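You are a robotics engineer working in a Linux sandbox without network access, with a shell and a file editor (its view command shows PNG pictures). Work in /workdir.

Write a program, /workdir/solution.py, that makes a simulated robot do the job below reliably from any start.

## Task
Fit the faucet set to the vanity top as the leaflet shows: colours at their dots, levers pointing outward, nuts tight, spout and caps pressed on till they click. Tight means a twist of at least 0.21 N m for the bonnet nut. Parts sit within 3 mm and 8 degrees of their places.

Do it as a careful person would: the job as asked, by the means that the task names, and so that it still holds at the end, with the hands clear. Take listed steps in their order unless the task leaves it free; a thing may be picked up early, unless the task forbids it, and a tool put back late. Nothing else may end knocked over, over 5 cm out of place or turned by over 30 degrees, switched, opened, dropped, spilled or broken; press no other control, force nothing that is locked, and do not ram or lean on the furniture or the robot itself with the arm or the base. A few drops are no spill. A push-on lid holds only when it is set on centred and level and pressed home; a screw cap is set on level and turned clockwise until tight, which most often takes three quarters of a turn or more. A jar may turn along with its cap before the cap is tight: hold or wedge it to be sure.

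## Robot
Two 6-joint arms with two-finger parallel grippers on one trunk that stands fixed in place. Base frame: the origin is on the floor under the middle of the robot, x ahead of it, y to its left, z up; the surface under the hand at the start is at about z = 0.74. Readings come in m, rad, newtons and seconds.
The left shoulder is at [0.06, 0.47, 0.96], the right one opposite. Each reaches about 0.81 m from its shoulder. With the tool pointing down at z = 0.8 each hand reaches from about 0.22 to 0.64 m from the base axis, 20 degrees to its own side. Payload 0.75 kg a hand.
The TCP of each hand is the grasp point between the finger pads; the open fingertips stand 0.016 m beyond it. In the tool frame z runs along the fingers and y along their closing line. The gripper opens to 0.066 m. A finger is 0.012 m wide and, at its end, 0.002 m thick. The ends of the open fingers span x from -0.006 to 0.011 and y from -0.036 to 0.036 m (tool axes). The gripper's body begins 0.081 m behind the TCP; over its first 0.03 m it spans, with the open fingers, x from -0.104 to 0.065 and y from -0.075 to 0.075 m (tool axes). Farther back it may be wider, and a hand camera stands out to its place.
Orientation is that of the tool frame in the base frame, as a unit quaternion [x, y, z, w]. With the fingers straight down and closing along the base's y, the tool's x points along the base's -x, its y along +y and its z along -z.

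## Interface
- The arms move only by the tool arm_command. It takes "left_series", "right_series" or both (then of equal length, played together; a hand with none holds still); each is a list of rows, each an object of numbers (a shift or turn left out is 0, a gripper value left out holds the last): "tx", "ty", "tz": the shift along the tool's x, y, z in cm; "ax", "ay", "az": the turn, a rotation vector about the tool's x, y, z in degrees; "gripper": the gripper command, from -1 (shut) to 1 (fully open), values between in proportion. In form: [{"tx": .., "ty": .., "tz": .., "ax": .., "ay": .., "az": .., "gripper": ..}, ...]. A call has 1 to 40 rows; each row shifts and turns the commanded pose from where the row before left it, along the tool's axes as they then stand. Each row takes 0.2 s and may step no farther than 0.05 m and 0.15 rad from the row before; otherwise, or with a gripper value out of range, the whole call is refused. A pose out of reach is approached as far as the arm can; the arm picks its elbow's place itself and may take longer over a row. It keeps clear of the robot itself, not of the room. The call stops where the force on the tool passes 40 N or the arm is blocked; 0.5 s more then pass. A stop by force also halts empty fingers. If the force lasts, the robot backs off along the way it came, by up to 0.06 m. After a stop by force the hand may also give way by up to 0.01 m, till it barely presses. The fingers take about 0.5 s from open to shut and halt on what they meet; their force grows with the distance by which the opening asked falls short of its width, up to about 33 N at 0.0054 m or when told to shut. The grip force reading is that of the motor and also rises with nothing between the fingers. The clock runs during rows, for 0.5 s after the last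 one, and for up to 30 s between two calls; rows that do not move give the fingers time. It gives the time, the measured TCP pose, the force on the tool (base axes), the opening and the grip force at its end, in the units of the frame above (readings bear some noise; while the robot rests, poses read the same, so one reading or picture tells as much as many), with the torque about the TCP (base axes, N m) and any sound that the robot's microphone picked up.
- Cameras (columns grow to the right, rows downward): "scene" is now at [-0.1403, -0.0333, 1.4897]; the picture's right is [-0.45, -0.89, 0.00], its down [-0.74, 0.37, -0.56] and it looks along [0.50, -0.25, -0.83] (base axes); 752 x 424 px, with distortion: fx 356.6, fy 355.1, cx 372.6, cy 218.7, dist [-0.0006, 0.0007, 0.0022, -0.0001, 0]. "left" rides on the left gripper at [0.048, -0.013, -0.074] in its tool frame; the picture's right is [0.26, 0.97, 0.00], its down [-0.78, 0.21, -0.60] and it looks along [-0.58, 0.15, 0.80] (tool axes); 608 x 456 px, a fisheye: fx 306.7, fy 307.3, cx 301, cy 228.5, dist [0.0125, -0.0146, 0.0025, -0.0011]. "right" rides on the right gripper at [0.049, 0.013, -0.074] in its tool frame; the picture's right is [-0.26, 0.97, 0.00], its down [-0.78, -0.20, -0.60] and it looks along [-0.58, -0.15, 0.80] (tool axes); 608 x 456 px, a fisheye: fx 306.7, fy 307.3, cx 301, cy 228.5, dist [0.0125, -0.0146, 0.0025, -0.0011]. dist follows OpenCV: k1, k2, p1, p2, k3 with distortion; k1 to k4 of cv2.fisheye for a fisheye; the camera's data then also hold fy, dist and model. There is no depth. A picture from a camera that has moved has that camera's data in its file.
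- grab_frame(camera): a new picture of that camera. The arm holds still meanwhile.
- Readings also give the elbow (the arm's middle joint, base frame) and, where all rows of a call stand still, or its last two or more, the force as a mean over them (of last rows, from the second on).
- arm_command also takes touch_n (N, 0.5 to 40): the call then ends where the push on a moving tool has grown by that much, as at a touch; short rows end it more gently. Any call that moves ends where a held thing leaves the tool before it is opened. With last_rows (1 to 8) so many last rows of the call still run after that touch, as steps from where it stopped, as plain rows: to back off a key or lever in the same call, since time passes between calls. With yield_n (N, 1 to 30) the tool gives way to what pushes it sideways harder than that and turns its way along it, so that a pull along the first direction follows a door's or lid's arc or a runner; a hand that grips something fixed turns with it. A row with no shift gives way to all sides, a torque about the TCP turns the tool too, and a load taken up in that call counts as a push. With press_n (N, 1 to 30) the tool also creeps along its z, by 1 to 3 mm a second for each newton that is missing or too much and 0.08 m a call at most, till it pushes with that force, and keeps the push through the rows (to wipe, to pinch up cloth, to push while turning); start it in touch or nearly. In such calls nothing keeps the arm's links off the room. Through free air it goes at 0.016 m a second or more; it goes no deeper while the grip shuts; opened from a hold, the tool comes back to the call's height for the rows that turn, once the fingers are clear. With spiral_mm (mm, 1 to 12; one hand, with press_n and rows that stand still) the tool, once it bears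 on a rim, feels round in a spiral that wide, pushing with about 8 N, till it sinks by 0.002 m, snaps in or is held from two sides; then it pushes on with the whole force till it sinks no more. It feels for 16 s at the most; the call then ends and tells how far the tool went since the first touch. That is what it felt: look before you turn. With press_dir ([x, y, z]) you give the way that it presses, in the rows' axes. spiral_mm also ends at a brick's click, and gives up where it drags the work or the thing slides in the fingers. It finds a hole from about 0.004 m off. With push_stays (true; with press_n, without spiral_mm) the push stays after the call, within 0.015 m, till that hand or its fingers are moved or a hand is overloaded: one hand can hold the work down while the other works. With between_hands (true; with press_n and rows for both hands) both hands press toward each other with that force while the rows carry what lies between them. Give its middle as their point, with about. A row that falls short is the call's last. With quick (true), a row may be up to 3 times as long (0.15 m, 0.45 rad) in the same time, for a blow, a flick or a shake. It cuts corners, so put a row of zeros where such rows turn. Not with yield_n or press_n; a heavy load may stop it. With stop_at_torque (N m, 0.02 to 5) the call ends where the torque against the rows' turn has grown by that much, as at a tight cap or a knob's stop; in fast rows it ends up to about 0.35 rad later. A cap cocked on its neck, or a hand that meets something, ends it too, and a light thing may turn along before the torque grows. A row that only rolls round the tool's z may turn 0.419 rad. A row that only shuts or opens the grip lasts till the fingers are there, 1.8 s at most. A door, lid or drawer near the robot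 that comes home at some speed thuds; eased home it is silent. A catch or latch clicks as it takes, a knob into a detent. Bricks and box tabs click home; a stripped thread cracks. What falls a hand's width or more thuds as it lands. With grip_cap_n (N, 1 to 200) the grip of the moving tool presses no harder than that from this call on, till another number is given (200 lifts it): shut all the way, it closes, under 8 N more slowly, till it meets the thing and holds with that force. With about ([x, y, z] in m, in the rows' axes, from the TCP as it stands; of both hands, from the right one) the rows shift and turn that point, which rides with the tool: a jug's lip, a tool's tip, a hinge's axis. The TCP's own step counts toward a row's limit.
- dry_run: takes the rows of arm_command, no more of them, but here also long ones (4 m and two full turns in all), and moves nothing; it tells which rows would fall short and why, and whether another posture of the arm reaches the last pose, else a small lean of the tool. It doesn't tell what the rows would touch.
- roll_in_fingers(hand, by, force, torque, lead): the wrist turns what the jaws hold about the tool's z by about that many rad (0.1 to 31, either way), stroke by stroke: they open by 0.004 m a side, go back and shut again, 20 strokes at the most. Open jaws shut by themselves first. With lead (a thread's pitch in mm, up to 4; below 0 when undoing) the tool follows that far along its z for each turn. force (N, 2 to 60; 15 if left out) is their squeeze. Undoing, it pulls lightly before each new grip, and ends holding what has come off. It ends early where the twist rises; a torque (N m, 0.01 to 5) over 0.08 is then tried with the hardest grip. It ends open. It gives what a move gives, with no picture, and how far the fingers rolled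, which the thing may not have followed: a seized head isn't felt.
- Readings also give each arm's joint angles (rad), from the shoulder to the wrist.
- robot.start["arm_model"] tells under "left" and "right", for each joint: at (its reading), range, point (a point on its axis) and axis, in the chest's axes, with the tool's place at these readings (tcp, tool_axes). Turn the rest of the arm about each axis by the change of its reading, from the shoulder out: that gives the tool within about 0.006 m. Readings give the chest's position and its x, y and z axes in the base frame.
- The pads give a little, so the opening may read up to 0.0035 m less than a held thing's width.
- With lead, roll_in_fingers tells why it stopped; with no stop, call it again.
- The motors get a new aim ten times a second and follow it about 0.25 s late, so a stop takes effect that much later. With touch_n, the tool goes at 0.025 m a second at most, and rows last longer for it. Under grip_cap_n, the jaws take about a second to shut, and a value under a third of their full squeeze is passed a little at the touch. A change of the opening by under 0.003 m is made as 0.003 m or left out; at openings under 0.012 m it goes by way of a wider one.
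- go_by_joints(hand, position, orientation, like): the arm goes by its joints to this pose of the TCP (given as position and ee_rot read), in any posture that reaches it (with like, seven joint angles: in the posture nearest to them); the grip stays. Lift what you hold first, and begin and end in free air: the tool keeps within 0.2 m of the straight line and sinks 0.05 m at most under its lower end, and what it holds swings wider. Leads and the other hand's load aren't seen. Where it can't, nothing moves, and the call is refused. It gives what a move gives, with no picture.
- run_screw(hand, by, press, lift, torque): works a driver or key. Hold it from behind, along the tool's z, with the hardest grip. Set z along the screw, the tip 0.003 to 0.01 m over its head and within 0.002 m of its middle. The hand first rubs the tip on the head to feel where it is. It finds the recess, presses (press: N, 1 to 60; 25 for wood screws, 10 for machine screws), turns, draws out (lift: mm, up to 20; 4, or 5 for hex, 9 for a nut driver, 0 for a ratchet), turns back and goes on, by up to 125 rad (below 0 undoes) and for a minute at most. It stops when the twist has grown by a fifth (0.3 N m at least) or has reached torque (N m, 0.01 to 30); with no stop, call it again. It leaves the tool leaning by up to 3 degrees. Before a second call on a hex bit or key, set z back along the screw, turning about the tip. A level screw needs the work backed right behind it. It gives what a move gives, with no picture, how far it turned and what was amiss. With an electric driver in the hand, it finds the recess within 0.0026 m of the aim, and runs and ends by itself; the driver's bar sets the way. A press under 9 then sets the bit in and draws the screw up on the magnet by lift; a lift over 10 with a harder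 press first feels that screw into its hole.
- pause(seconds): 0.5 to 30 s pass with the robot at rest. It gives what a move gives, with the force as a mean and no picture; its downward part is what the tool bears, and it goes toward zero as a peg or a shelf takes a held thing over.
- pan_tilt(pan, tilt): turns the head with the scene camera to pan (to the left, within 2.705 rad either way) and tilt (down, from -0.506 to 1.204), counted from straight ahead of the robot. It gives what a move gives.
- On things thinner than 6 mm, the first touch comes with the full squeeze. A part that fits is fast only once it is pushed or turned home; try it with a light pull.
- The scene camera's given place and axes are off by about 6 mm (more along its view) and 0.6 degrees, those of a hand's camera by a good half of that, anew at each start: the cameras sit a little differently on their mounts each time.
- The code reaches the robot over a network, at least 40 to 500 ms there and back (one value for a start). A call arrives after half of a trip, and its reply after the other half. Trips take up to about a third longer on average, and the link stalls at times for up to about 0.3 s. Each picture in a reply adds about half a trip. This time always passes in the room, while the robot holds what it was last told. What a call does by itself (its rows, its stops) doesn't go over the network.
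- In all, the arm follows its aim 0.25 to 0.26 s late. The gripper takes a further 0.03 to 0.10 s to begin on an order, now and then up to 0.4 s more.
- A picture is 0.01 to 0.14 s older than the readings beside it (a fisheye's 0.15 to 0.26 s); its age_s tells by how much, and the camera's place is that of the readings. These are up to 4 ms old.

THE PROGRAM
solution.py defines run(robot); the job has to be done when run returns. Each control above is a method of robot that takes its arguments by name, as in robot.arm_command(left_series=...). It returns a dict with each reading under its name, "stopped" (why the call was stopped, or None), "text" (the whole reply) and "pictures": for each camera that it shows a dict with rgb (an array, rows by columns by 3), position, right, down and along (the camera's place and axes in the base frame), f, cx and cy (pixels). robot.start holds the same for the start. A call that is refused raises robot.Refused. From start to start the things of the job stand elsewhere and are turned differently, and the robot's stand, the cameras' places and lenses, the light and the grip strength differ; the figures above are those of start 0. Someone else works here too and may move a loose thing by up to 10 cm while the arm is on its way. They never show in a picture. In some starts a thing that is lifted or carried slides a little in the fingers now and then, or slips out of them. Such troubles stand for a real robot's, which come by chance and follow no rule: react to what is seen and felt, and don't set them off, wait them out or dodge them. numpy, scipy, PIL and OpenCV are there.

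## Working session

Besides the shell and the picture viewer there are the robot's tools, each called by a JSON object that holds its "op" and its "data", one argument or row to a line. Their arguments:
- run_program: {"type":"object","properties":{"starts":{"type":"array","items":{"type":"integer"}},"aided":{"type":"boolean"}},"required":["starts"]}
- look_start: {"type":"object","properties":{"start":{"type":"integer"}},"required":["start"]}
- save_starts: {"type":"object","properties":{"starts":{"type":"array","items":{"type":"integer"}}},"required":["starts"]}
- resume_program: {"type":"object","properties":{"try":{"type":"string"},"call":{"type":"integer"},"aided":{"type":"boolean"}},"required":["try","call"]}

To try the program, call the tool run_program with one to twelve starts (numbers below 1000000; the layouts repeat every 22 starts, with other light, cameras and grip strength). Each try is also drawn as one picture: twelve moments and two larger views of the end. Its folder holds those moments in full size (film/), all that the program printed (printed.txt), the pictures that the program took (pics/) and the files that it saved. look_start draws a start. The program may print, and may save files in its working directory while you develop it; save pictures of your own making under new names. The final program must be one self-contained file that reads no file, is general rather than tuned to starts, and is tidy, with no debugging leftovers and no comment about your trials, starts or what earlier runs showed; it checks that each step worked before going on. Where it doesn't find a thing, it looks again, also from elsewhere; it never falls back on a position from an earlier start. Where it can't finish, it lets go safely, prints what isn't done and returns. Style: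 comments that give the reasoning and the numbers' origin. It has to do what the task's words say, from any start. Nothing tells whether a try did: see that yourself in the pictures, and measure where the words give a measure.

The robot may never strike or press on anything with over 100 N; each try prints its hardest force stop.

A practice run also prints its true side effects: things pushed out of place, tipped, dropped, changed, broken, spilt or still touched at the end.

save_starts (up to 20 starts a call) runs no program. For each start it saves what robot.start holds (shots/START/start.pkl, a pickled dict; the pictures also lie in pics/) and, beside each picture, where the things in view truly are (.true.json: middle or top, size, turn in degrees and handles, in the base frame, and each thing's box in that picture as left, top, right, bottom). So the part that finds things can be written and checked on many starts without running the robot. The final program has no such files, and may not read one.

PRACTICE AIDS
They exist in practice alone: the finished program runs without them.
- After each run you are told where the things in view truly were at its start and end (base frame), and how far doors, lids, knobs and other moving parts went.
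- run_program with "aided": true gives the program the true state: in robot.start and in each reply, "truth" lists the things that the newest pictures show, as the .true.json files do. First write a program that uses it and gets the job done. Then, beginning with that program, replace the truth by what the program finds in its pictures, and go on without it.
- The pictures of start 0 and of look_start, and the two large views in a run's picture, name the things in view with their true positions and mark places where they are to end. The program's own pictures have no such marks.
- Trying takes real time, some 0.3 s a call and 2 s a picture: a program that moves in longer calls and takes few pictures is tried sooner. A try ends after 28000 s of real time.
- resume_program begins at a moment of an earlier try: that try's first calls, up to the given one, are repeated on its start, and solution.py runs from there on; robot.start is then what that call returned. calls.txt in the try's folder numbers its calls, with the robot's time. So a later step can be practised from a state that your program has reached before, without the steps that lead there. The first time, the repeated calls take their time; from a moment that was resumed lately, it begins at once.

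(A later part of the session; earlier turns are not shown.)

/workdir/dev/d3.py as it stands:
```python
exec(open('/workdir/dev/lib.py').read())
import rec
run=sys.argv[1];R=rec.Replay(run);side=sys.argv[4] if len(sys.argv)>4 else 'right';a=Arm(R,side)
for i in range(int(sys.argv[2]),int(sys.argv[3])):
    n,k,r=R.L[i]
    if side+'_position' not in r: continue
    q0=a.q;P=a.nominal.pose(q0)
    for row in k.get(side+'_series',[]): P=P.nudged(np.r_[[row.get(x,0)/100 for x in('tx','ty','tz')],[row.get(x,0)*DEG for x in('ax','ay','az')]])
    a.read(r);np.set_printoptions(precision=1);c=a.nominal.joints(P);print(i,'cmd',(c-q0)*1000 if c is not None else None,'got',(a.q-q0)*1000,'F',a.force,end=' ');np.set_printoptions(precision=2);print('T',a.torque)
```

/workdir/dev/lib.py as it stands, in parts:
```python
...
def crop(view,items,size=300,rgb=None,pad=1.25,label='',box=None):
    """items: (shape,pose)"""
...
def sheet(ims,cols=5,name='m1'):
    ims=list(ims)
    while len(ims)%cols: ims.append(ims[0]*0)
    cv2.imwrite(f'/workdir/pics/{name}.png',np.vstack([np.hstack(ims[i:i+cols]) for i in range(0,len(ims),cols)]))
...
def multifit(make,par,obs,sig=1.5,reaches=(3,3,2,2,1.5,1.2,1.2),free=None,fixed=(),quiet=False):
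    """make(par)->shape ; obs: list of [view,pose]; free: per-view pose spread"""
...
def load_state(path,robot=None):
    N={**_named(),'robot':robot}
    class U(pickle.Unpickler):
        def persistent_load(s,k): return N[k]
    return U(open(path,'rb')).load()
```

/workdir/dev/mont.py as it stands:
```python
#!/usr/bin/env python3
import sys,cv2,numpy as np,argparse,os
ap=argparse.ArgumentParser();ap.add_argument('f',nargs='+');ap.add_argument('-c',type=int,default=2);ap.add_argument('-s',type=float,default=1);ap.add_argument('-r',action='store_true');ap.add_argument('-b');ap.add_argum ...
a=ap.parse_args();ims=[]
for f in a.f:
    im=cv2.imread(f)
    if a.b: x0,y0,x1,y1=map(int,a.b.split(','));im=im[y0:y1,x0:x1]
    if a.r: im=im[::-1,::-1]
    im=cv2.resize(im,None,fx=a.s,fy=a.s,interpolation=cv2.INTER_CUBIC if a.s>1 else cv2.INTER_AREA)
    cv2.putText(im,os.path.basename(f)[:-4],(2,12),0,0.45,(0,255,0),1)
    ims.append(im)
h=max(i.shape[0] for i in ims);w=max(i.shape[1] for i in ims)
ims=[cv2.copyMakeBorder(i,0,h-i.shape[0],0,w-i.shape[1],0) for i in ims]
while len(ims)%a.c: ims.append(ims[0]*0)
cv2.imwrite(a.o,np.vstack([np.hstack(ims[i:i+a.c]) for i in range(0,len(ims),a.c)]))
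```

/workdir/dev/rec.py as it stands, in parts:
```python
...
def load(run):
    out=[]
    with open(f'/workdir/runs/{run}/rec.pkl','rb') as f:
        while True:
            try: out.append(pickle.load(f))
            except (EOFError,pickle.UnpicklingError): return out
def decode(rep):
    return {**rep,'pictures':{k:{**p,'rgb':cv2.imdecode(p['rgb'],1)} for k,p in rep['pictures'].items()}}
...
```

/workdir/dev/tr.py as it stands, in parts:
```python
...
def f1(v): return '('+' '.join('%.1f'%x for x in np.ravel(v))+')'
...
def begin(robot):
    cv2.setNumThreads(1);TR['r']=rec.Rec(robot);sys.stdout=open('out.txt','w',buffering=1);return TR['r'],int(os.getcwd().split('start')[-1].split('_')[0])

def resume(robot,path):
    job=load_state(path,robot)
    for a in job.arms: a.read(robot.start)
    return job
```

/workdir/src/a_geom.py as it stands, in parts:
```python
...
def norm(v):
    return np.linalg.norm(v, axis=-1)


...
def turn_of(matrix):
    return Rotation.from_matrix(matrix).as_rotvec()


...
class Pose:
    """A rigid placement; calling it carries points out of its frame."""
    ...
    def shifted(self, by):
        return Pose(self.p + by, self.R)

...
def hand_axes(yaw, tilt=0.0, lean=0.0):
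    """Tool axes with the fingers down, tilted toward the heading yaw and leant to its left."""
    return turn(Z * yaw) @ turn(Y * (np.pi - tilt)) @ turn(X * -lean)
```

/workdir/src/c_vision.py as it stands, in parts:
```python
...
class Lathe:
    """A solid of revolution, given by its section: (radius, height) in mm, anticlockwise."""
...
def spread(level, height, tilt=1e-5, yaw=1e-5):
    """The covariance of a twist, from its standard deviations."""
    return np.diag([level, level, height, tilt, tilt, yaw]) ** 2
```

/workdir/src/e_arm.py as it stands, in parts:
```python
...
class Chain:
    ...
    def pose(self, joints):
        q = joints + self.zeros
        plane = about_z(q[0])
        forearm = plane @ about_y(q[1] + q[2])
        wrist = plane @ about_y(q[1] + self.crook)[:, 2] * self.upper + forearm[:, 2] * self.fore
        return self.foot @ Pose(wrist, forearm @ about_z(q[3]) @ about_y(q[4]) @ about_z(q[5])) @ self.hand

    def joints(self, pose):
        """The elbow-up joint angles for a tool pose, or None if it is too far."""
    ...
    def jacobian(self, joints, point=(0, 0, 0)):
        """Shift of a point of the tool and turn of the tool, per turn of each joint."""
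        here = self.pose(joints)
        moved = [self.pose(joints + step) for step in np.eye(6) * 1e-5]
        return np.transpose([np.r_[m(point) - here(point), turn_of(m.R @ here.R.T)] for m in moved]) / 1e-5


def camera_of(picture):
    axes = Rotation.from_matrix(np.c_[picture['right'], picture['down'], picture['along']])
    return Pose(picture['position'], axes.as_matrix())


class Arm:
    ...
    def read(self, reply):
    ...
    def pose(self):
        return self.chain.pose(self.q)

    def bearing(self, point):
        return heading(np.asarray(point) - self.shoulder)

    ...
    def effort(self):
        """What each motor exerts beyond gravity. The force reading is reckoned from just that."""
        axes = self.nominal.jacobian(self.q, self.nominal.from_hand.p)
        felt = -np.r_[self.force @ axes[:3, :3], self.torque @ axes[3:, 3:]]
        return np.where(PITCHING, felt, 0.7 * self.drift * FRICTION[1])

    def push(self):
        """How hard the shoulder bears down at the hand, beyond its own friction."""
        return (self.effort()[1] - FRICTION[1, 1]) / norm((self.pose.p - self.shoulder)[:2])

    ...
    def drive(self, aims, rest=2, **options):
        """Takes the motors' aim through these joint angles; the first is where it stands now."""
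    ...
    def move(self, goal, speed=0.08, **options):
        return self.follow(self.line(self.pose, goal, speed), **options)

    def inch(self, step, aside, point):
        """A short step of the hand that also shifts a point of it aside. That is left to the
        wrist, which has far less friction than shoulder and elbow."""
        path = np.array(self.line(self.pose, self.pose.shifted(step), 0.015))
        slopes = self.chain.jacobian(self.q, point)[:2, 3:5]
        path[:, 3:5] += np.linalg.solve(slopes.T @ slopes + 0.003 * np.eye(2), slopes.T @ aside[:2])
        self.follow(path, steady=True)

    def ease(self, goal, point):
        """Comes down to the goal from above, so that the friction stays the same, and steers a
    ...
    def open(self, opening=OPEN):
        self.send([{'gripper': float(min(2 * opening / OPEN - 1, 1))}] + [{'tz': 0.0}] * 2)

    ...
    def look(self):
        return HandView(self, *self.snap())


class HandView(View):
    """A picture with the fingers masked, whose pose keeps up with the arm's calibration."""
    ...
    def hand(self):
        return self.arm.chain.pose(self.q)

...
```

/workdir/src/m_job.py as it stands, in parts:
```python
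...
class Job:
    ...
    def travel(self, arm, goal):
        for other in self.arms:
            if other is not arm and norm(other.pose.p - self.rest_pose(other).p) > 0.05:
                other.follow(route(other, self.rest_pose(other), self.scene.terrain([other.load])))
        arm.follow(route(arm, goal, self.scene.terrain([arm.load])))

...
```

{"op": "resume_program", "data": {
  "try": "012_start18",
  "call": 134
}}

```text
start 18: the program ran to its end; ended at 310 s after 42 calls; force stops 0; side effects: none; picture: runs/018_start18/film.png
truly, at the start (base frame, m): red-banded cartridge middle [0.532, -0.11, 0.782], turned -76.0 degrees; handle bell middle [0.411, 0.004, 0.763], turned -67.0 degrees; faucet lever middle [0.525, -0.682, 0.766], turned -116.0 degrees; blue-banded cartridge middle [0.503, 0.006, 0.782], turned -76.0 degrees; handle bell middle [0.361, -0.726, 0.763], turned -85.0 degrees; base ring middle [0.313, -0.096, 0.744], turned -105.0 degrees; base ring middle [0.278, -0.61, 0.744], turned -81.0 degrees; base ring middle [0.287, 0.05, 0.744], turned -102.0 degrees; seal sleeve middle [0.262, -0.033, 0.749], turned -75.0 degrees; lift pin middle [0.518, -0.052, 0.79], turned -76.0 degrees; drain stopper middle [0.337, -0.814, 0.762], turned -119.0 degrees; bonnet nut middle [0.423, -0.108, 0.749], turned -110.0 degrees; red index cap middle [0.255, -0.767, 0.747], turned -67.0 degrees; blue index cap middle [0.382, 0.068, 0.747], turned -95.0 degrees; faucet spout middle [0.519, -0.79, 0.829], turned -116.0 degrees; drilled block middle [0.518, -0.052, 0.754], turned -76.0 degrees
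truly, at the end (base frame, m): red-banded cartridge middle [0.532, -0.11, 0.782], turned -76.0 degrees; handle bell middle [0.411, 0.004, 0.763], turned -67.0 degrees; faucet lever middle [0.524, -0.682, 0.766], turned -116.0 degrees; blue-banded cartridge middle [0.503, 0.006, 0.782], turned -76.0 degrees; handle bell middle [0.361, -0.726, 0.763], turned -85.0 degrees; faucet lever middle [0.596, -0.717, 0.766], turned -116.0 degrees; base ring middle [0.478, -0.35, 0.829], turned 180.0 degrees; base ring middle [0.278, -0.61, 0.744], turned -81.0 degrees; base ring middle [0.287, 0.05, 0.744], turned -102.0 degrees; seal sleeve middle [0.479, -0.35, 0.839], turned -118.0 degrees; lift pin middle [0.517, -0.35, 0.869], turned -105.0 degrees; drain stopper middle [0.337, -0.814, 0.762], turned -119.0 degrees; bonnet nut middle [0.423, -0.108, 0.749], turned -110.0 degrees; red index cap middle [0.255, -0.767, 0.747], turned -67.0 degrees; bonnet nut middle [0.367, -0.62, 0.749], turned -75.0 degrees; blue index cap middle [0.382, 0.068, 0.747], turned -95.0 degrees
```

```bash
cd /workdir; cat runs/01[78]*/out.txt;  python3 dev/mont.py -c 6 -s 0.85 runs/01[78]*/tr/*.png
```

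```text
0 PLAN bonnet nut (351.4 -636.5 739.9) cost (0.2 0.2) t1 right tilt 0 q (-0.5 0.4 2.1 0.1 0.6 0.0) (0.0 0.4 1.8 0.0 1.0 0.1) to (471.5 -455.2 848.5)
3   sight bonnet nut 0.79/1.00 (-0.2 -0.0 -1.0)
8   ease (0.3 0.5 0.2)1 9   shut 30.4 of 32.2 25.8 (-2.3 1.0 5.9)
10   lifted 30.4 of 32.2 25.9 (1.6 -0.9 -7.9)
12   hand 0.69/0.76 (3.3 -0.2 7.7) d (-0.7 -0.2 -0.5) rot (0.6 0.1 -0.0) w30.4
17   ease (-0.1 -0.5 -1.4)1 17   lower (-0.1 -0.5 57.1)1 (0.1 -0.5 53.3)1 (-0.3 0.1 48.2)1 (-0.4 -0.1 42.8)1 (0.1 -0.8 38.6)1 (-0.8 -1.1 33.3)1 (-0.0 -0.6 27.2)1 (0.6 -0.3 22.4)1 (0.4 -0.2 17.3)1 (0.6 -0.1 11.8)1 (0.2 0.9 6.9)1 (-0.1 0.2 2.5)1 (-0.0 -0.0 0.8)4 
31   strokes 41 (0.0)
35   ease (-0.8 0.4 -0.7)1 37   turn 0:0.01 0:-0.01 1:0.06 1:0.03 1:-0.01 1:0.11 2:0.10 2:0.08 
51   ease (0.1 0.2 -0.0)1 53   turn 0:0.13 0:0.10 1:0.14 1:0.09 1:0.07 1:0.10 2:0.06 2:0.01 
68   ease (-0.9 -1.5 -1.6)1 70   turn 0:0.13 1:0.09 1:0.08 1:0.14 1:0.14 1:0.12 2:0.15 2:0.10 
84   ease (0.2 0.5 -0.7)2 86   turn 0:0.04 0:0.05 1:0.09 1:0.06 1:0.13 2:0.02 2:0.00 2:0.03 
101   ease (0.5 0.2 0.4)1 103   turn 0:0.13 0:0.04 1:0.11 1:0.12 1:0.12 2:0.10 2:0.08 1:0.02 
117   ease (-0.3 -0.1 -0.4)1 119   turn 0:-0.01 0:-0.01 1:-0.03 1:-0.22 
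128   ease (1.8 0.1 0.4)1 130   turn 0:0.25 0:0.28 1:0.22 1:0.36 1:0.32 1:0.36 1:0.30 1:0.30 1:0.30 1:0.30 1:0.24 1:0.19 1:0.18 
148   ease (-0.0 -0.1 -0.4)1 150   turn 1:0.28 
157   ease (0.2 0.2 -0.3)2 159   turn 0:0.23 0:0.35 0:0.32 0:0.35 0:0.28 0:0.30 0:0.28 1:0.24 1:0.25 1:0.20 1:0.23 1:0.17 1:0.19 
178   ease (0.4 0.1 0.3)2 180   turn 0:0.27 
186   ease (-0.1 0.1 -0.5)1 188   turn 0:0.14 0:0.49 0:0.48 0:0.52 
  done 0.61 (0.1 0.5 -5.4) (-0.4 -1.4)
196 PLAN base ring (250.1 -592.3 740.1) cost (0.6 0.6) t4 right tilt -8 q (-0.7 0.3 2.5 0.3 0.5 0.7) (0.0 0.5 1.6 0.0 1.1 0.1) to (471.5 -455.2 825.0)
200   sight base ring 0.62/1.00 (0.5 0.6 0.7)
204   ease (-0.6 0.2 0.6)-1 205   shut 52.0 of 52.8 2.8 (-1.5 1.2 4.2)
206   lifted 52.0 of 52.8 3.5 (-0.7 0.8 -8.4)
208   hand 0.66/0.92 (2.3 0.1 14.1) d (-1.4 0.1 0.5) rot (1.9 -3.0 0.3) w52.0
213   ease (0.3 0.6 -0.9)1 213   lower (0.3 0.6 80.1)1 (0.8 0.7 76.1)1 (-0.4 0.2 72.0)1 (-0.1 0.1 64.9)1 (0.4 0.2 60.8)2 (-0.6 -0.2 55.3)1 (0.9 -0.4 50.6)1 (0.1 -0.2 46.6)2 (-0.4 -0.1 41.8)2 (0.4 -0.3 36.9)1 (-0.2 -0.4 31.7)2 (0.0 -0.5 26.8)1 (-0.1 0.1 21.3)1 (-1.5 0.1 16.5)2 (-0.9 0.3 9.3)1 (0.7 -0.1 5.4)1 (1.9 -0.4 1.6)4 (1.4 -0.2 -0.2)4 (1.7 -0.1 -1.8)7 
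  done 0.50 (0.1 0.3 0.6) (-1.9 1.4)
236 PLAN handle bell (371.2 -727.9 740.2) cost (0.2 0.2) t5 right tilt 0 q (-0.7 0.5 1.8 0.0 0.7 0.1) (0.0 0.4 1.8 0.0 1.0 0.1) to (471.5 -455.2 832.6)
239   sight handle bell 0.66/1.00 (-0.1 0.2 0.7)
245   ease (0.6 -0.4 -0.4)1 246   shut 41.9 of 41.5 17.1 (-0.1 0.2 3.6)
247   lifted 41.9 of 41.5 18.1 (0.8 -0.4 -8.8)
249   hand 0.65/0.86 (4.2 0.1 9.4) d (-0.5 0.1 -0.1) rot (0.1 -0.6 0.0) w41.9
252   ease (0.2 -0.2 -0.4)0 252   lower (0.2 -0.2 73.0)0 (-0.9 -0.4 67.1)0 (0.8 -0.3 62.6)0 (0.4 -0.3 57.4)0 (-0.7 0.8 51.8)0 (-0.1 -0.3 47.9)0 (-0.1 0.2 43.2)1 (0.6 0.1 37.8)0 (-0.5 0.0 33.4)1 (0.1 0.1 28.5)1 (0.3 -0.0 23.4)0 (0.4 0.1 18.5)1 (-1.0 0.1 14.2)1 (-0.8 0.3 8.5)1 (-0.5 0.1 3.1)0 (-0.0 -0.3 0.6)3 (0.8 -0.1 0.3)9 
  done 0.63 (1.4 -0.0 0.3) (0.4 -0.3)
273 PLAN lever (467.2 -606.0 757.8) cost (0.6 0.6) t7 right tilt 0 q (-0.3 0.6 1.8 0.0 0.8 1.2) (0.0 0.3 1.7 0.0 1.1 1.6) to (471.5 -455.2 878.6)
276   sight lever 0.53/1.00 (-0.1 -0.2 -0.0)
282   ease (0.4 0.1 -0.3)1 283   shut 22.8 of 23.6 25.7 (0.3 -0.1 3.0)
284   lifted 22.8 of 23.6 26.0 (1.3 -0.2 -8.3)
286   hand 0.53/0.80 (2.6 -0.2 11.2) d (-1.3 -0.2 0.4) rot (0.1 -1.5 -0.4) w22.8
291   ease (0.3 0.5 -0.5)1 291   lower (0.3 0.5 26.9)1 (-0.9 0.6 22.6)1 (0.2 -0.9 18.9)1 (0.0 -0.7 14.5)1 (0.3 -0.6 8.4)-0 (0.5 -0.6 4.2)1 (0.6 -0.6 -0.5)2 (0.6 -0.6 -0.9)7 
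  done 0.48 (0.8 0.3 -0.3) (0.3 -1.7)
303 PLAN blue cap (389.7 115.5 739.9) cost (1.2 1.2) t8 right tilt 32 q (1.1 1.1 0.9 0.0 0.6 0.0) (0.0 0.0 2.2 -0.0 0.4 0.1) to (471.5 -455.2 894.4)
306   sight blue cap 0.80/1.00 (-1.2 -1.0 1.8)
312   ease (-0.1 -0.1 0.1)2 313   shut 17.3 of 17.8 15.3 (-2.5 -3.5 3.5)
314   lifted 17.3 of 17.8 15.2 (9.6 16.2 -8.0)
316   hand 0.87/0.56 (4.6 0.1 10.5) d (0.6 0.1 -1.6) rot (-0.3 0.2 0.2) w17.3
320   ease (0.4 -0.1 -0.6)0 320   lower (0.4 -0.1 11.0)0 (1.3 -0.1 7.6)3 (2.6 -0.1 6.1)7 
PRESS  (3.9 0.2 4.0) 8
PRESS  (4.8 0.0 2.3) 10
PRESS  (5.0 0.0 1.9) 12
PRESS  (6.2 0.1 -0.8) 13
PRESS  (6.5 0.0 -1.1) 17
PRESS  (6.9 0.0 -1.3) 19
PRESS  (7.2 -0.0 -1.5) 24
Traceback (most recent call last):
  File "solution.py", line 16, in run
    for i in (3,4,9,11,13) if st==12 else (16,): job.fit(*STEPS[i])
                                                 ~~~~~~~^^^^^^^^^^^
  File "/workdir/src/m_job.py", line 229, in fit
    trace('down', self, part, end)
    ~~~~~^^^^^^^^^^^^^^^^^^^^^^^^^
  File "<string>", line 25, in trace
  File "solution.py", line 6, in down
    a.inch(-Z*.003,0*Z,a.held.p);print('PRESS',said(a),f1((a.pose(a.held.p)-end.p)*1000),'%.0f'%a.push())
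    ~~~~~~^^^^^^^^^^^^^^^^^^^^^^
  File "/workdir/src/e_arm.py", line 205, in inch
    self.follow(path, steady=True)
    ~~~~~~~~~~~^^^^^^^^^^^^^^^^^^^
  File "/workdir/src/e_arm.py", line 179, in follow
    return self.drive(aims, **options)
           ~~~~~~~~~~^^^^^^^^^^^^^^^^^
  File "/workdir/src/e_arm.py", line 165, in drive
    raise Trouble(f'the {self.side} hand was stopped: {stopped}')
<run_path>.Trouble: the right hand was stopped: stopped in row 3 (right hand): the force on the tool passed its limit at 45 N (the readings are from after the stop); the commanded pose is now the measured one
0 PLAN spout (556.1 -809.2 757.6) cost (0.4 0.4) t1 right tilt 16 q (-0.6 0.8 1.0 0.0 1.1 -0.2) (0.3 0.1 1.8 -0.2 0.9 0.4) to (479.3 -350.1 832.6)
3   sight spout 0.63/0.82 (0.8 -0.1 0.1)
10   ease (-0.6 0.1 -0.4)2 11   shut 27.0 of 24.0 33.2 (1.4 -0.3 5.7)
12   lifted 27.0 of 24.0 32.2 (4.6 -3.0 -9.7)
14   hand 0.50/0.77 (3.5 0.6 2.9) d (0.2 0.6 1.1) rot (-0.2 -0.5 -1.8) w27.0
17   ease (-0.9 -0.1 -0.0)-1 17   lower (-0.9 -0.1 39.4)-1 (-0.2 -0.2 34.4)-1 (-0.8 -0.5 28.3)-2 (-0.4 -0.2 25.0)-1 (-0.4 -0.4 20.3)-1 (-0.9 -0.2 14.5)-2 (-0.5 0.2 10.2)-1 (-0.0 0.6 4.7)-1 (-0.2 0.5 0.4)-1 (0.0 0.7 -1.3)0 (2.8 0.8 -1.8)3 (4.5 1.0 -1.8)5 
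PRESS  (6.4 1.0 -2.0) 8
PRESS  (8.1 1.4 -2.1) 11
PRESS  (9.9 1.7 -2.4) 12
PRESS heard: snap (9.3 1.6 -3.9) 17
PRESS  (10.3 1.6 -5.0) 18
PRESS  (10.6 1.6 -6.0) 19
PRESS  (11.2 1.7 -7.4) 19
PRESS  (12.2 1.7 -9.7) 21
PRESS  (13.0 1.6 -10.2) 26
  done 0.60 (-0.2 1.7 -1.9) (1.8 -0.3)
```

View /workdir/pics/m1.png

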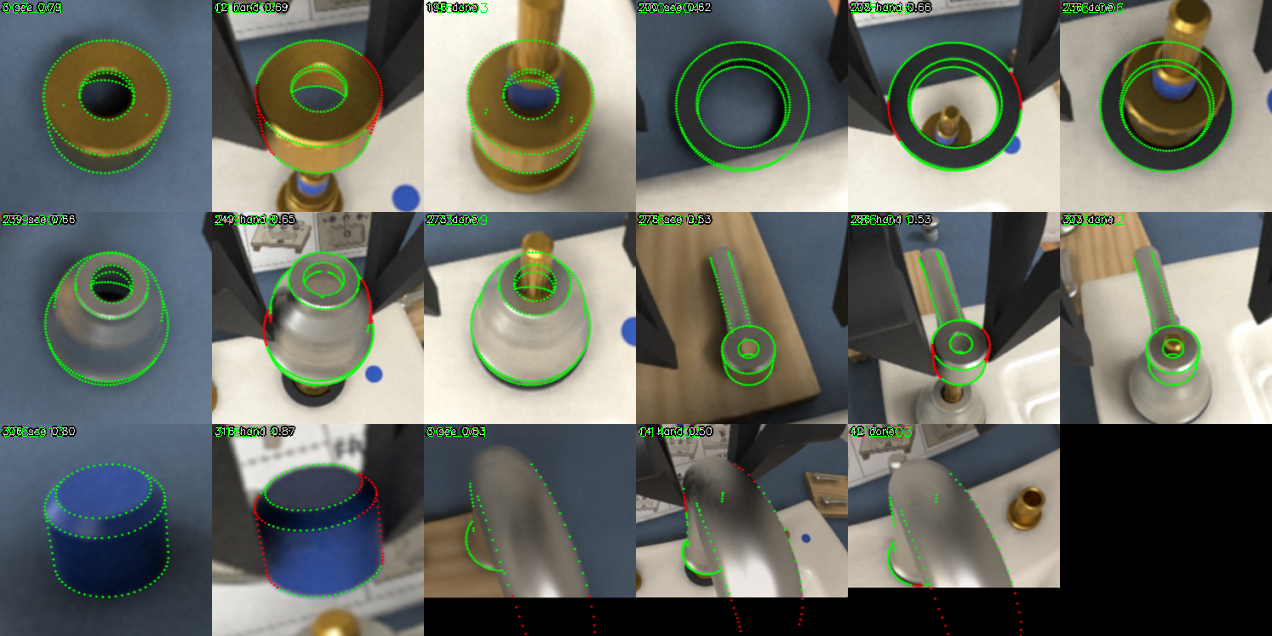

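```bash
cd /workdir; ls runs/018*/*.pkl runs/017*/*.pkl; python3 dev/d3.py 018_start18 24 38; python3 dev/d3.py 017_start12 319 329; cat > solution.py <<'E'
exec(open('/workdir/dev/lib.py').read());exec(open('/workdir/dev/tr.py').read())
def run(robot):
    robot,st=begin(robot)
    try:
        job=resume(robot,'/workdir/runs/012_start12/done_89.pkl');a=job.right;V=job.scene.vanity
        tip=np.array([.005,0,.016])
        def dev():
            v=a.look();m=v.fit(VANITY,V.pose,spread(.005,.005,.03,.03),reaches=(8,5,3,2,1.5,1.2));true=V.pose@m.pose.inv@v.hand
            print('read',f1((a.pose(tip)-spot)*1000),'true',f1((true(tip)-spot)*1000),'rot',f1(turn_of(true.R@v.hand.R.T)*1000),'%.2f'%m.score,'push %.1f'%a.push(),f1(a.force),a.effort())
        for tilt in (0,25):
            spot=V.pose((0.01,.05,0));R=hand_axes(a.bearing(spot),tilt*DEG);g=Pose(spot-R@tip,R)
            a.open(.04);job.travel(a,g.shifted(Z*.03));a.ease(g.shifted(Z*.005),tip);dev()
            for i in range(7): a.inch(-Z*.003,0*Z,tip);dev()
            a.move(g.shifted(Z*.02));dev();a.ease(g.shifted(Z*.005),tip);dev()
            while a.push()<3: a.inch(-Z*.003,0*Z,tip)
            dev();aim=a.q+GIVE*a.effort();d=GIVE*-a.chain.jacobian(a.q,tip)[2]*4
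            for i in range(5): a.drive([aim,aim+d]);aim=aim+d;dev()
            a.move(g.shifted(Z*.02));print()
    except Exception: traceback.print_exc(file=sys.stdout)
E
```

```text
runs/017_start12/done_196.pkl
runs/017_start12/done_236.pkl
runs/017_start12/done_273.pkl
runs/017_start12/done_303.pkl
runs/017_start12/down_231.pkl
runs/017_start12/down_268.pkl
runs/017_start12/down_29.pkl
runs/017_start12/down_298.pkl
runs/017_start12/down_322.pkl
runs/017_start12/rec.pkl
runs/018_start18/done_42.pkl
runs/018_start18/down_28.pkl
runs/018_start18/rec.pkl
24 cmd [ -0.1   5.3   9.6  -0.  -14.8   0. ] got [  62.7 -138.4  168.3 -100.1   -3.7  405.8] F [ 0.2 -0.1  1.7] T [-0.08  0.26 -0.02]
25 cmd [  0.    5.4   9.2  -1.1 -14.5   1.9] got [ -0.7   4.1   9.5   0.1 -13.9  -0.4] F [0.5 0.7 2.3] T [-0.05  0.24 -0.07]
26 cmd [ 0.   3.6  5.8 -0.7 -9.3  1.2] got [ 0.2  3.3  1.5 -0.4 -4.4  1.5] F [-0.5  0.4  3.4] T [-0.05  0.4  -0.05]
27 cmd [ 0.   3.6  5.7 -0.7 -9.3  1.2] got [  0.2   0.    3.8  -4.6 -13.6   3.7] F [1.1 0.5 6.8] T [-0.09  0.43 -0.06]
28 cmd [ 0.   3.6  5.7 -0.8 -9.3  1.3] got [-0.2  0.1  1.3 -1.3 -7.3  0.6] F [ 1.1 -0.1  9.3] T [-0.09  0.45 -0.1 ]
29 cmd [ 0.   3.7  5.7 -0.8 -9.3  1.3] got [-0.5 -0.4  3.  -2.4 -9.8  1.4] F [ 3.7  1.6 14.2] T [-0.14  0.44 -0.11]
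30 cmd [ 0.   3.7  5.6 -0.8 -9.2  1.3] got [ 0.1 -0.6  2.7 -1.8 -9.2  1.9] F [ 1.3  0.7 16.7] T [-0.12  0.45 -0.1 ]
31 cmd [ 0.   3.7  5.6 -0.8 -9.2  1.4] got [ -0.4  -1.9   5.9  -1.8 -12.9   1.8] F [ 2.8  0.8 18.1] T [-0.08  0.4  -0.09]
32 cmd [ 0.   3.7  5.5 -0.9 -9.2  1.4] got [ 0.5  0.3  4.9 -1.2 -5.   3.4] F [-1.9 -0.6 21.4] T [-0.13  0.4  -0.08]
33 cmd [ 0.   3.8  5.5 -0.9 -9.2  1.4] got [ -0.6  -0.7   6.5  -1.  -11.7   0.6] F [-2.5 -0.3 22.2] T [-0.12  0.37 -0.09]
34 cmd [ 0.   3.8  5.4 -0.9 -9.2  1.4] got [ 0.5  0.5  3.3 -1.8 -5.6  2. ] F [-4.2 -1.2 23.2] T [-0.11  0.38 -0.13]
35 cmd [ 0.   3.9  5.4 -0.9 -9.2  1.5] got [ -0.8   0.    6.3  -0.1 -11.    0.2] F [-4.3 -1.1 23.2] T [-0.14  0.42 -0.1 ]
36 cmd [ 0.   3.9  5.4 -1.  -9.2  1.5] got [-0.3  4.2  3.  -2.1 -9.2  2. ] F [-5.7 -1.1 24.7] T [-0.15  0.43 -0.13]
37 cmd [-0.   4.   5.3 -1.  -9.2  1.5] got [ 0.1 -0.1  2.7 -2.  -5.9  1.4] F [-7.2 -1.6 29.9] T [-0.23  0.43 -0.16]
319 cmd [ -0.3   5.7   8.1  -3.2 -10.4   0.7] got [ -12.9  -65.4   99.4   47.4 -156.8  -39.2] F [0.7 0.7 4.9] T [-0.04  0.28  0.01]
320 cmd [  0.    6.6   5.4  -3.4 -11.5   0.9] got [ 0.1  9.7  2.5 -7.5 -9.1 -0.2] F [ 0.5 -0.4  4.6] T [ 0.05  0.22 -0.03]
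321 cmd [  0.   10.    7.7  -1.1 -16.3   1.8] got [  0.4   8.9   3.6  -3.9 -14.2   5.9] F [-0.8 -0.6  7.3] T [ 0.06  0.36 -0.04]
322 cmd [  0.   10.2   7.5  -1.8 -17.7   2. ] got [ -0.5   3.    7.5   0.4 -22.5  -1.4] F [-3.5 -0.4 12.4] T [ 0.06  0.43 -0.04]
323 cmd [  0.    6.2   4.5  -1.1 -10.6   1.2] got [ 0.5  7.3  0.3  0.1 -9.8  0.1] F [-3.3 -0.6 13.7] T [-0.02  0.38  0.01]
324 cmd [  0.    6.2   4.4  -1.1 -10.6   1.3] got [ -0.7   5.    2.4  -0.1 -11.2  -2.2] F [-5.   0.4 15.2] T [ 0.04  0.41 -0.06]
325 cmd [  0.    6.3   4.3  -1.2 -10.6   1.3] got [-0.3  0.   4.3  0.2 -9.8  2. ] F [-5.5 -0.7 18.5] T [ 0.02  0.43 -0.05]
326 cmd [  0.    6.3   4.3  -1.2 -10.6   1.3] got [ -0.2   8.8   0.7  -0.  -10.9  -0.1] F [-7.3  0.1 18.7] T [-0.02  0.47 -0.03]
327 cmd [  0.    6.4   4.2  -1.2 -10.6   1.4] got [ -0.1  -0.1   4.5  -1.4 -10.7   1.6] F [-9. -1. 23.] T [ 0.05  0.45 -0.08]
328 cmd [  0.    6.4   4.1  -1.3 -10.6   1.4] got [-0.3 -0.1  3.6 -0.2 -9.1 -0.1] F [-9.5 -0.1 26.5] T [-0.11  0.5  -0.01]
```

{"op": "resume_program", "data": {
  "try": "012_start12",
  "call": 89
}}

```text
start 12: the program ran to its end; ended at 194 s after 41 calls; force stops 1, the hardest at 40 N; side effects: none; picture: runs/019_start12/film.png
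truly, at the start (base frame, m): red-banded cartridge middle [0.565, -0.164, 0.782], turned -81.0 degrees; handle bell middle [0.446, 0.003, 0.763], turned -108.0 degrees; faucet lever middle [0.477, -0.632, 0.766], turned -86.0 degrees; blue-banded cartridge middle [0.547, -0.045, 0.782], turned -81.0 degrees; handle bell middle [0.38, -0.724, 0.763], turned -94.0 degrees; faucet lever middle [0.557, -0.627, 0.766], turned -86.0 degrees; base ring middle [0.372, -0.09, 0.744], turned -59.0 degrees; base ring middle [0.259, -0.59, 0.744], turned -69.0 degrees; base ring middle [0.33, 0.017, 0.744], turned -67.0 degrees; seal sleeve middle [0.255, -0.048, 0.749], turned -120.0 degrees; lift pin middle [0.556, -0.105, 0.79], turned -81.0 degrees; drain stopper middle [0.425, -0.826, 0.762], turned -75.0 degrees; bonnet nut middle [0.46, -0.103, 0.749], turned -67.0 degrees; red index cap middle [0.249, -0.686, 0.747], turned -78.0 degrees; bonnet nut middle [0.36, -0.633, 0.749], turned -100.0 degrees; blue index cap middle [0.392, 0.117, 0.747], turned -88.0 degrees
truly, at the end (base frame, m): handle bell middle [0.446, 0.003, 0.763], turned -108.0 degrees; faucet lever middle [0.477, -0.632, 0.766], turned -86.0 degrees; blue-banded cartridge middle [0.479, -0.452, 0.867], turned -105.0 degrees; handle bell middle [0.38, -0.724, 0.763], turned -94.0 degrees; faucet lever middle [0.557, -0.627, 0.766], turned -86.0 degrees; base ring middle [0.372, -0.09, 0.744], turned -59.0 degrees; base ring middle [0.33, 0.017, 0.744], turned -67.0 degrees; seal sleeve middle [0.255, -0.048, 0.749], turned -120.0 degrees; lift pin middle [0.556, -0.105, 0.79], turned -81.0 degrees; drain stopper middle [0.425, -0.826, 0.762], turned -75.0 degrees; bonnet nut middle [0.46, -0.103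, 0.749], turned -67.0 degrees; red index cap middle [0.249, -0.686, 0.747], turned -78.0 degrees; bonnet nut middle [0.36, -0.633, 0.749], turned -100.0 degrees; blue index cap middle [0.392, 0.117, 0.747], turned -88.0 degrees; faucet spout middle [0.525, -0.729, 0.829], turned -86.0 degrees; drilled block middle [0.556, -0.105, 0.754], turned -81.0 degrees
```

```bash
cd /workdir; cat runs/019*/out.txt
```

```text
7   ease (-0.3 -0.2 -0.8)1 read (-0.3 -0.2 4.2) true (0.6 -0.1 3.9) rot (-3.2 -3.5 -2.3) 0.58 push 1.4 (-1.1 -0.5 3.6) [-0.21  1.77  0.76  0.06 -0.29  0.03]
read (0.6 0.1 1.1) true (1.3 0.3 0.8) rot (-4.2 -5.2 -2.4) 0.57 push 1.3 (0.8 -0.2 4.0) [-0.21  1.77  1.14  0.06 -0.25  0.03]
read (0.9 0.6 -0.5) true (1.6 0.3 -1.0) rot (4.6 -1.3 0.9) 0.57 push 4.0 (0.1 -0.2 6.5) [-0.21  2.99  1.68  0.06 -0.32  0.03]
read (1.1 0.6 -0.7) true (1.7 0.3 -1.0) rot (2.2 -2.3 0.1) 0.56 push 9.5 (0.8 0.2 12.1) [-0.21  5.52  3.27  0.06 -0.37  0.03]
read (1.3 0.5 -0.8) true (1.8 0.4 -0.9) rot (2.3 -3.7 0.4) 0.57 push 15.4 (-1.2 -0.5 17.6) [-0.21  8.22  4.39  0.06 -0.44  0.03]
read (1.4 0.6 -1.0) true (1.8 0.3 -1.1) rot (6.5 -1.3 1.1) 0.56 push 20.0 (-3.6 -1.5 21.7) [-0.21 10.37  5.08  0.06 -0.58  0.03]
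read (1.5 0.5 -1.0) true (1.9 0.4 -1.1) rot (5.7 -2.3 0.9) 0.56 push 24.7 (-6.3 -2.4 25.9) [-0.21 12.53  5.76  0.06 -0.74  0.03]
read (1.7 0.6 -1.1) true (2.0 0.4 -1.1) rot (4.3 -4.4 -0.0) 0.55 push 28.8 (-8.1 -3.5 29.6) [-0.21 14.4   6.4   0.06 -0.84  0.03]
read (11.8 4.3 47.2) true (12.3 4.3 46.6) rot (0.0 -1.6 0.5) 0.60 push -9.2 (1.2 0.6 -6.6) [ 0.21 -3.16 -1.65 -0.06  0.28 -0.03]
(-0.1 0.3 0.6)2 read (-0.1 0.3 5.6) true (0.6 0.2 5.2) rot (-3.1 -4.6 -1.4) 0.58 push 1.7 (0.7 0.1 4.3) [ 0.21  1.91  1.23 -0.06 -0.28  0.03]
read (0.1 0.3 -0.4) true (0.6 0.2 -1.2) rot (11.1 2.8 2.5) 0.58 push 4.4 (1.0 0.1 7.0) [ 0.21  3.16  1.97 -0.06 -0.27  0.03]
read (0.0 0.3 -0.6) true (0.7 0.3 -1.2) rot (8.8 1.4 1.7) 0.58 push 10.8 (-1.9 -1.1 12.9) [ 0.21  6.12  3.03 -0.06  0.22  0.03]
read (0.2 0.3 -0.7) true (0.7 0.3 -1.1) rot (6.2 -0.6 1.1) 0.58 push 18.5 (-2.4 -1.7 20.4) [ 0.21  9.65  4.89 -0.06 -0.2   0.03]
read (0.3 0.2 -0.9) true (0.7 0.3 -1.2) rot (6.5 0.2 1.1) 0.58 push 24.6 (-4.0 -2.0 26.2) [ 0.21 12.45  6.16 -0.06 -0.41  0.03]
read (0.3 0.4 -1.0) true (0.7 0.3 -1.1) rot (4.8 -2.3 0.5) 0.58 push 32.1 (-2.8 -2.6 33.9) [ 0.21 15.9   8.28 -0.06 -0.51  0.03]
Traceback (most recent call last):
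  File "solution.py", line 17, in run
    for i in range(5): a.drive([aim,aim+d]);aim=aim+d;dev()
                       ~~~~~~~^^^^^^^^^^^^^
  File "/workdir/src/e_arm.py", line 165, in drive
    raise Trouble(f'the {self.side} hand was stopped: {stopped}')
<run_path>.Trouble: the right hand was stopped: stopped in row 3 (right hand): the force on the tool passed its limit at 40 N (the readings are from after the stop); the commanded pose is now the measured one
```

```bash
cd /workdir; sed -i "s/print('T',a.torque)/print('T',a.torque,'E',a.effort()[[1,2,4]])/" dev/d3.py; python3 dev/d3.py 019_start12 8 42 | grep -v "cmd \[ *-*0\. *-*0\. *-*0\. *-*0\. *-*0\. *-*0\.\]"
```

```text
9 cmd [-0.5  8.6 -0.6 -0.4 -8.   0.3] got [ 314.8  479.6 -509.7   84.1  480.4 -115.5] F [ 0.8 -0.2  4. ] T [-0.07  0.24  0.03] E [ 1.77  1.14 -0.25]
11 cmd [-0.   5.   2.7 -0.  -7.6  0. ] got [ 0.7  2.9  1.1  0.1 -6.   0.2] F [ 0.1 -0.2  6.5] T [-0.14  0.29 -0.02] E [ 2.99  1.68 -0.32]
13 cmd [-0.   5.   2.6 -0.  -7.6  0. ] got [-0.5  0.2  0.5  0.9 -1.7  3. ] F [ 0.8  0.2 12.1] T [-0.31  0.28 -0.09] E [ 5.52  3.27 -0.37]
15 cmd [-0.   5.   2.6 -0.  -7.5  0. ] got [-0.1 -0.2  0.8 -0.3 -1.9  2. ] F [-1.2 -0.5 17.6] T [-0.47  0.3  -0.08] E [ 8.22  4.39 -0.44]
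17 cmd [-0.   5.   2.5 -0.  -7.5  0. ] got [-0.  -0.8  2.  -0.1 -3.5  2.1] F [-3.6 -1.5 21.7] T [-0.59  0.41 -0.17] E [10.37  5.08 -0.58]
19 cmd [-0.   5.   2.5 -0.  -7.5  0. ] got [ 0.2 -1.1  1.9 -1.4 -3.   4.9] F [-6.3 -2.4 25.9] T [-0.72  0.53 -0.17] E [12.53  5.76 -0.74]
21 cmd [-0.   5.   2.5 -0.  -7.5  0. ] got [ 0.1 -0.1  0.6  0.  -1.9  3.5] F [-8.1 -3.5 29.6] T [-0.83  0.6  -0.21] E [14.4   6.4  -0.84]
23 cmd [   5.  -141.1  -52.1   -3.5   64.2  -30.5] got [ -0.8 -94.4 -17.1   1.4  27.7 -50.1] F [ 1.2  0.6 -6.6] T [ 0.06 -0.28 -0.02] E [-3.16 -1.65  0.28]
25 cmd [ 1.9 89.1 22.1 -2.9 18.  23.5] got [ 1.  61.9  6.9  3.9 18.7 11.4] F [-0.7 -0.5  2.7] T [ 0.13 -0.26 -0.02] E [1.35 0.61 0.29]
26 cmd [  0.    6.3   4.1  -3.1 -17.6   0. ] got [ 0.5  9.7  0.6 -5.5 -7.   3.9] F [ 0.7 -0.2  4. ] T [-0.02  0.3  -0.02] E [ 1.82  1.15 -0.29]
27 cmd [  0.    6.3   4.    0.  -11.2  -0. ] got [  0.3   6.8   4.3   0.1 -10.7  -0.1] F [ 0.6 -0.2  4.1] T [ 0.    0.27 -0.03] E [ 1.87  1.16 -0.25]
28 cmd [ 0.   4.3  2.6 -0.8 -8.  -0. ] got [ 0.3  4.5  0.2 -0.1 -4.7  0.1] F [0.7 0.1 4.3] T [-0.01  0.3  -0.01] E [ 1.91  1.23 -0.28]
30 cmd [ 0.   4.9  2.8  0.  -7.7 -0. ] got [  0.1   2.7   9.4  -0.3 -16.   -0.1] F [1.4 0.2 4.1] T [-0.04  0.24  0.02] E [ 1.77  1.28 -0.24]
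31 cmd [ 0.   5.   2.7  0.  -7.7 -0. ] got [-0.1  4.7  0.4 -0.  -6.  -0.1] F [1.  0.1 7. ] T [-0.15  0.24 -0.05] E [ 3.16  1.97 -0.27]
33 cmd [ 0.1 11.6  5.3 -0.1 -0.2  0. ] got [ 0.3 -0.   0.7 -0.8 -0.8  1.4] F [-1.9 -1.1 12.9] T [ 0.14 -0.18  0.02] E [6.12 3.03 0.22]
35 cmd [ 0.  11.7  5.2 -0.  -0.1  0. ] got [ 0.2  0.1  0.  -0.9 -0.7  0.3] F [-2.4 -1.7 20.4] T [0.18 0.27 0.12] E [ 9.65  4.89 -0.2 ]
37 cmd [ 0.  11.7  5.1 -0.1 -0.   0. ] got [-0.2  0.2  0.4  0.4 -1.3 -1.2] F [-4.  -2.  26.2] T [0.06 0.45 0.14] E [12.45  6.16 -0.41]
39 cmd [ 0.  11.7  5.  -0.1  0.   0. ] got [ 0.3  0.6 -0.4 -0.3  0.1  1.3] F [-2.8 -2.6 33.9] T [0.44 0.7  0.12] E [15.9   8.28 -0.51]
41 cmd [ 0.  11.7  4.9 -0.1  0.1  0. ] got [-0.3 -1.3 -0.   0.9  2.2 -0.3] F [-4.8 -2.4 39. ] T [ 0.02 -0.01 -0.03] E [18.39  9.35  0.02]
```

```bash
cd /workdir; cat > dev/d5.py <<'E'
exec(open('/workdir/dev/lib.py').read())
import rec
def view_at(run,state,n,side='right'):
    job=load_state(f'runs/{run}/{state}.pkl');a=getattr(job,side);L=rec.load(run)
    w=[l[2][side+'_gripper_width'] for l in L[:n+1] if side+'_gripper_width' in l[2]][-1]
    p=rec.decode(L[n][2])['pictures'][side];v=HandView(a,p,a.nominal.joints(camera_of(p)@a.read_mount.inv),w);v.raw=p['rgb'];return job,v
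if __name__=='__main__':
    obs=[]
    for st,n in (('down_56',46),('down_84',73)):
        j,v=view_at('012_start12',st,n);obs.append([v,v.hand@j.right.held.shifted([-.001,0,.002])])
    mk=lambda p:Lathe((0,0),(p['r0']-1,0),(p['r0'],1),(p['r0'],p['h1']),(p['r1'],p['h1']),(p['r1'],p['h2']),(p['r2'],p['h2']),(p['r2'],p['h3']-.6),(p['r2']-.6,p['h3']),(p['r3'],p['h3']),(p['r3'],p['h4']-1.2),(p['r3']-1.2,p['h4']),(0,p['h4']))
    par=multifit(mk,dict(r0=8,h1=22,r1=10.5,h2=25.5,r2=6.5,h3=45,r3=4.4,h4=73),obs,free=np.array([.001,.001,.001,.03,.03,1e-5]),fixed=('r1','h4'))
    sheet([crop(v,[(mk(par),p)],520,v.raw) for v,p in obs],2)
E
python3 dev/d5.py
```

```text
2 views, mad 0.26 r0=8.09(0.10) h1=23.77(0.27) h2=25.47(0.20) r2=6.35(0.08) h3=44.67(0.21) r3=4.32(0.08)
```

View /workdir/pics/m1.png

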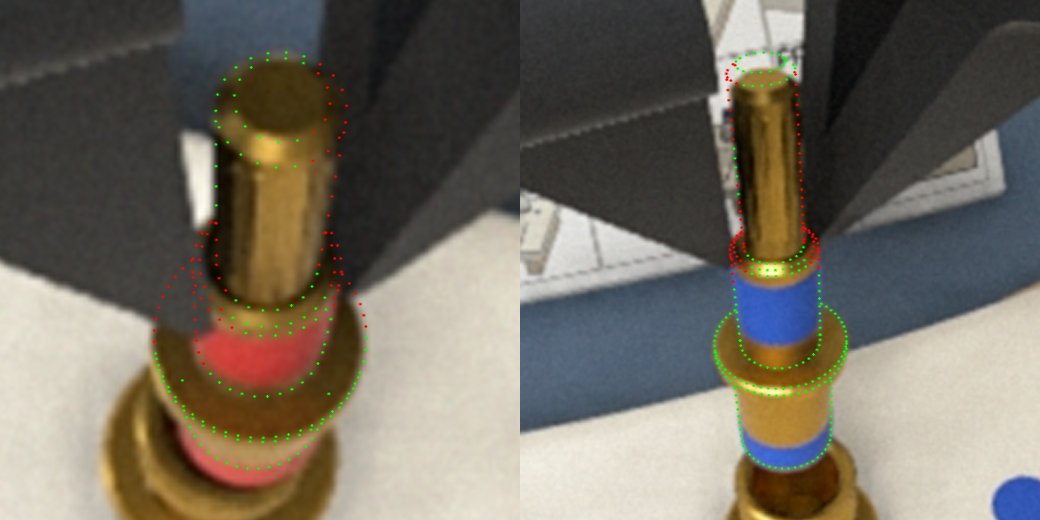

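```bash
cd /workdir; cat > dev/d6.py <<'E'
exec(open('/workdir/dev/lib.py').read())
TT=pickle.load(open('dev/truth.pkl','rb'))
job=load_state('dev/job_011_start18.pkl');print(job.right.build, job.right.limits)
R,L=np.array([.06,-.47]),np.array([.06,.47])
for s in range(22):
    d={}
    for t in TT[s]: d.setdefault(t['name'],[]).append(np.array(t['centre'][:2]))
    pin=d.get('lift pin',d.get('drilled block',[np.zeros(2)]))[0]
    print(s,'pin',pin,'R %.2f L %.2f'%(norm(pin-R),norm(pin-L)),[k for k in d if 'van' in k],'spout',['%.2f'%norm(x-R) for x in d.get('faucet spout',[])],'lev',['%.2f'%norm(x-R) for x in d.get('faucet lever',[])])
E
python3 dev/d6.py; grep -l "shank" dev/*.py
```

```text
(array([ 0.06, -0.47,  0.96]), array([0.31, 0.3 , 0.2 ]), np.float64(0.1958877281972988)) [[-3.05 -1.82  0.03 -3.05 -1.83 -3.05]
 [ 3.05  1.22  3.11  3.05  2.2   3.05]]
0 pin [0.49 0.04] R 0.66 L 0.61 [] spout ['0.55'] lev ['0.49', '0.56']
1 pin [0.62 0.18] R 0.86 L 0.63 [] spout [] lev ['0.49', '0.57']
2 pin [0.6  0.22] R 0.87 L 0.59 [] spout [] lev ['0.48', '0.55']
3 pin [0.59 0.09] R 0.78 L 0.65 [] spout ['0.60'] lev ['0.51', '0.57']
4 pin [0.65 0.13] R 0.84 L 0.68 [] spout [] lev ['0.60', '0.67']
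5 pin [0.52 0.18] R 0.80 L 0.54 [] spout [] lev ['0.46', '0.55']
6 pin [0.54 0.09] R 0.73 L 0.61 [] spout ['0.46'] lev ['0.42', '0.50']
7 pin [0.61 0.19] R 0.86 L 0.61 [] spout [] lev ['0.44', '0.52']
8 pin [0.56 0.02] R 0.70 L 0.67 [] spout ['0.52'] lev ['0.41']
9 pin [0.54 0.11] R 0.76 L 0.60 [] spout [] lev ['0.42', '0.50']
10 pin [0.56 0.05] R 0.72 L 0.65 [] spout ['0.52'] lev ['0.44', '0.51']
11 pin [0.53 0.04] R 0.70 L 0.63 [] spout ['0.48'] lev ['0.40', '0.48']
12 pin [ 0.56 -0.1 ] R 0.62 L 0.76 [] spout [] lev ['0.45', '0.52']
13 pin [0.57 0.09] R 0.75 L 0.64 [] spout ['0.58'] lev ['0.52', '0.60']
14 pin [0.62 0.14] R 0.83 L 0.65 [] spout [] lev ['0.55', '0.63']
15 pin [0.53 0.12] R 0.76 L 0.58 [] spout ['0.53'] lev ['0.51', '0.58']
16 pin [ 0.57 -0.11] R 0.63 L 0.77 [] spout ['0.58'] lev ['0.53', '0.61']
17 pin [0.58 0.12] R 0.79 L 0.63 [] spout ['0.51'] lev ['0.44', '0.52']
18 pin [ 0.52 -0.05] R 0.62 L 0.69 [] spout ['0.56'] lev ['0.51']
19 pin [0.55 0.04] R 0.70 L 0.65 [] spout [] lev ['0.56', '0.63']
20 pin [0.57 0.03] R 0.72 L 0.67 [] spout ['0.52'] lev ['0.43', '0.49']
21 pin [0.57 0.05] R 0.73 L 0.66 [] spout ['0.54'] lev ['0.49', '0.57']
dev/a9.py
```

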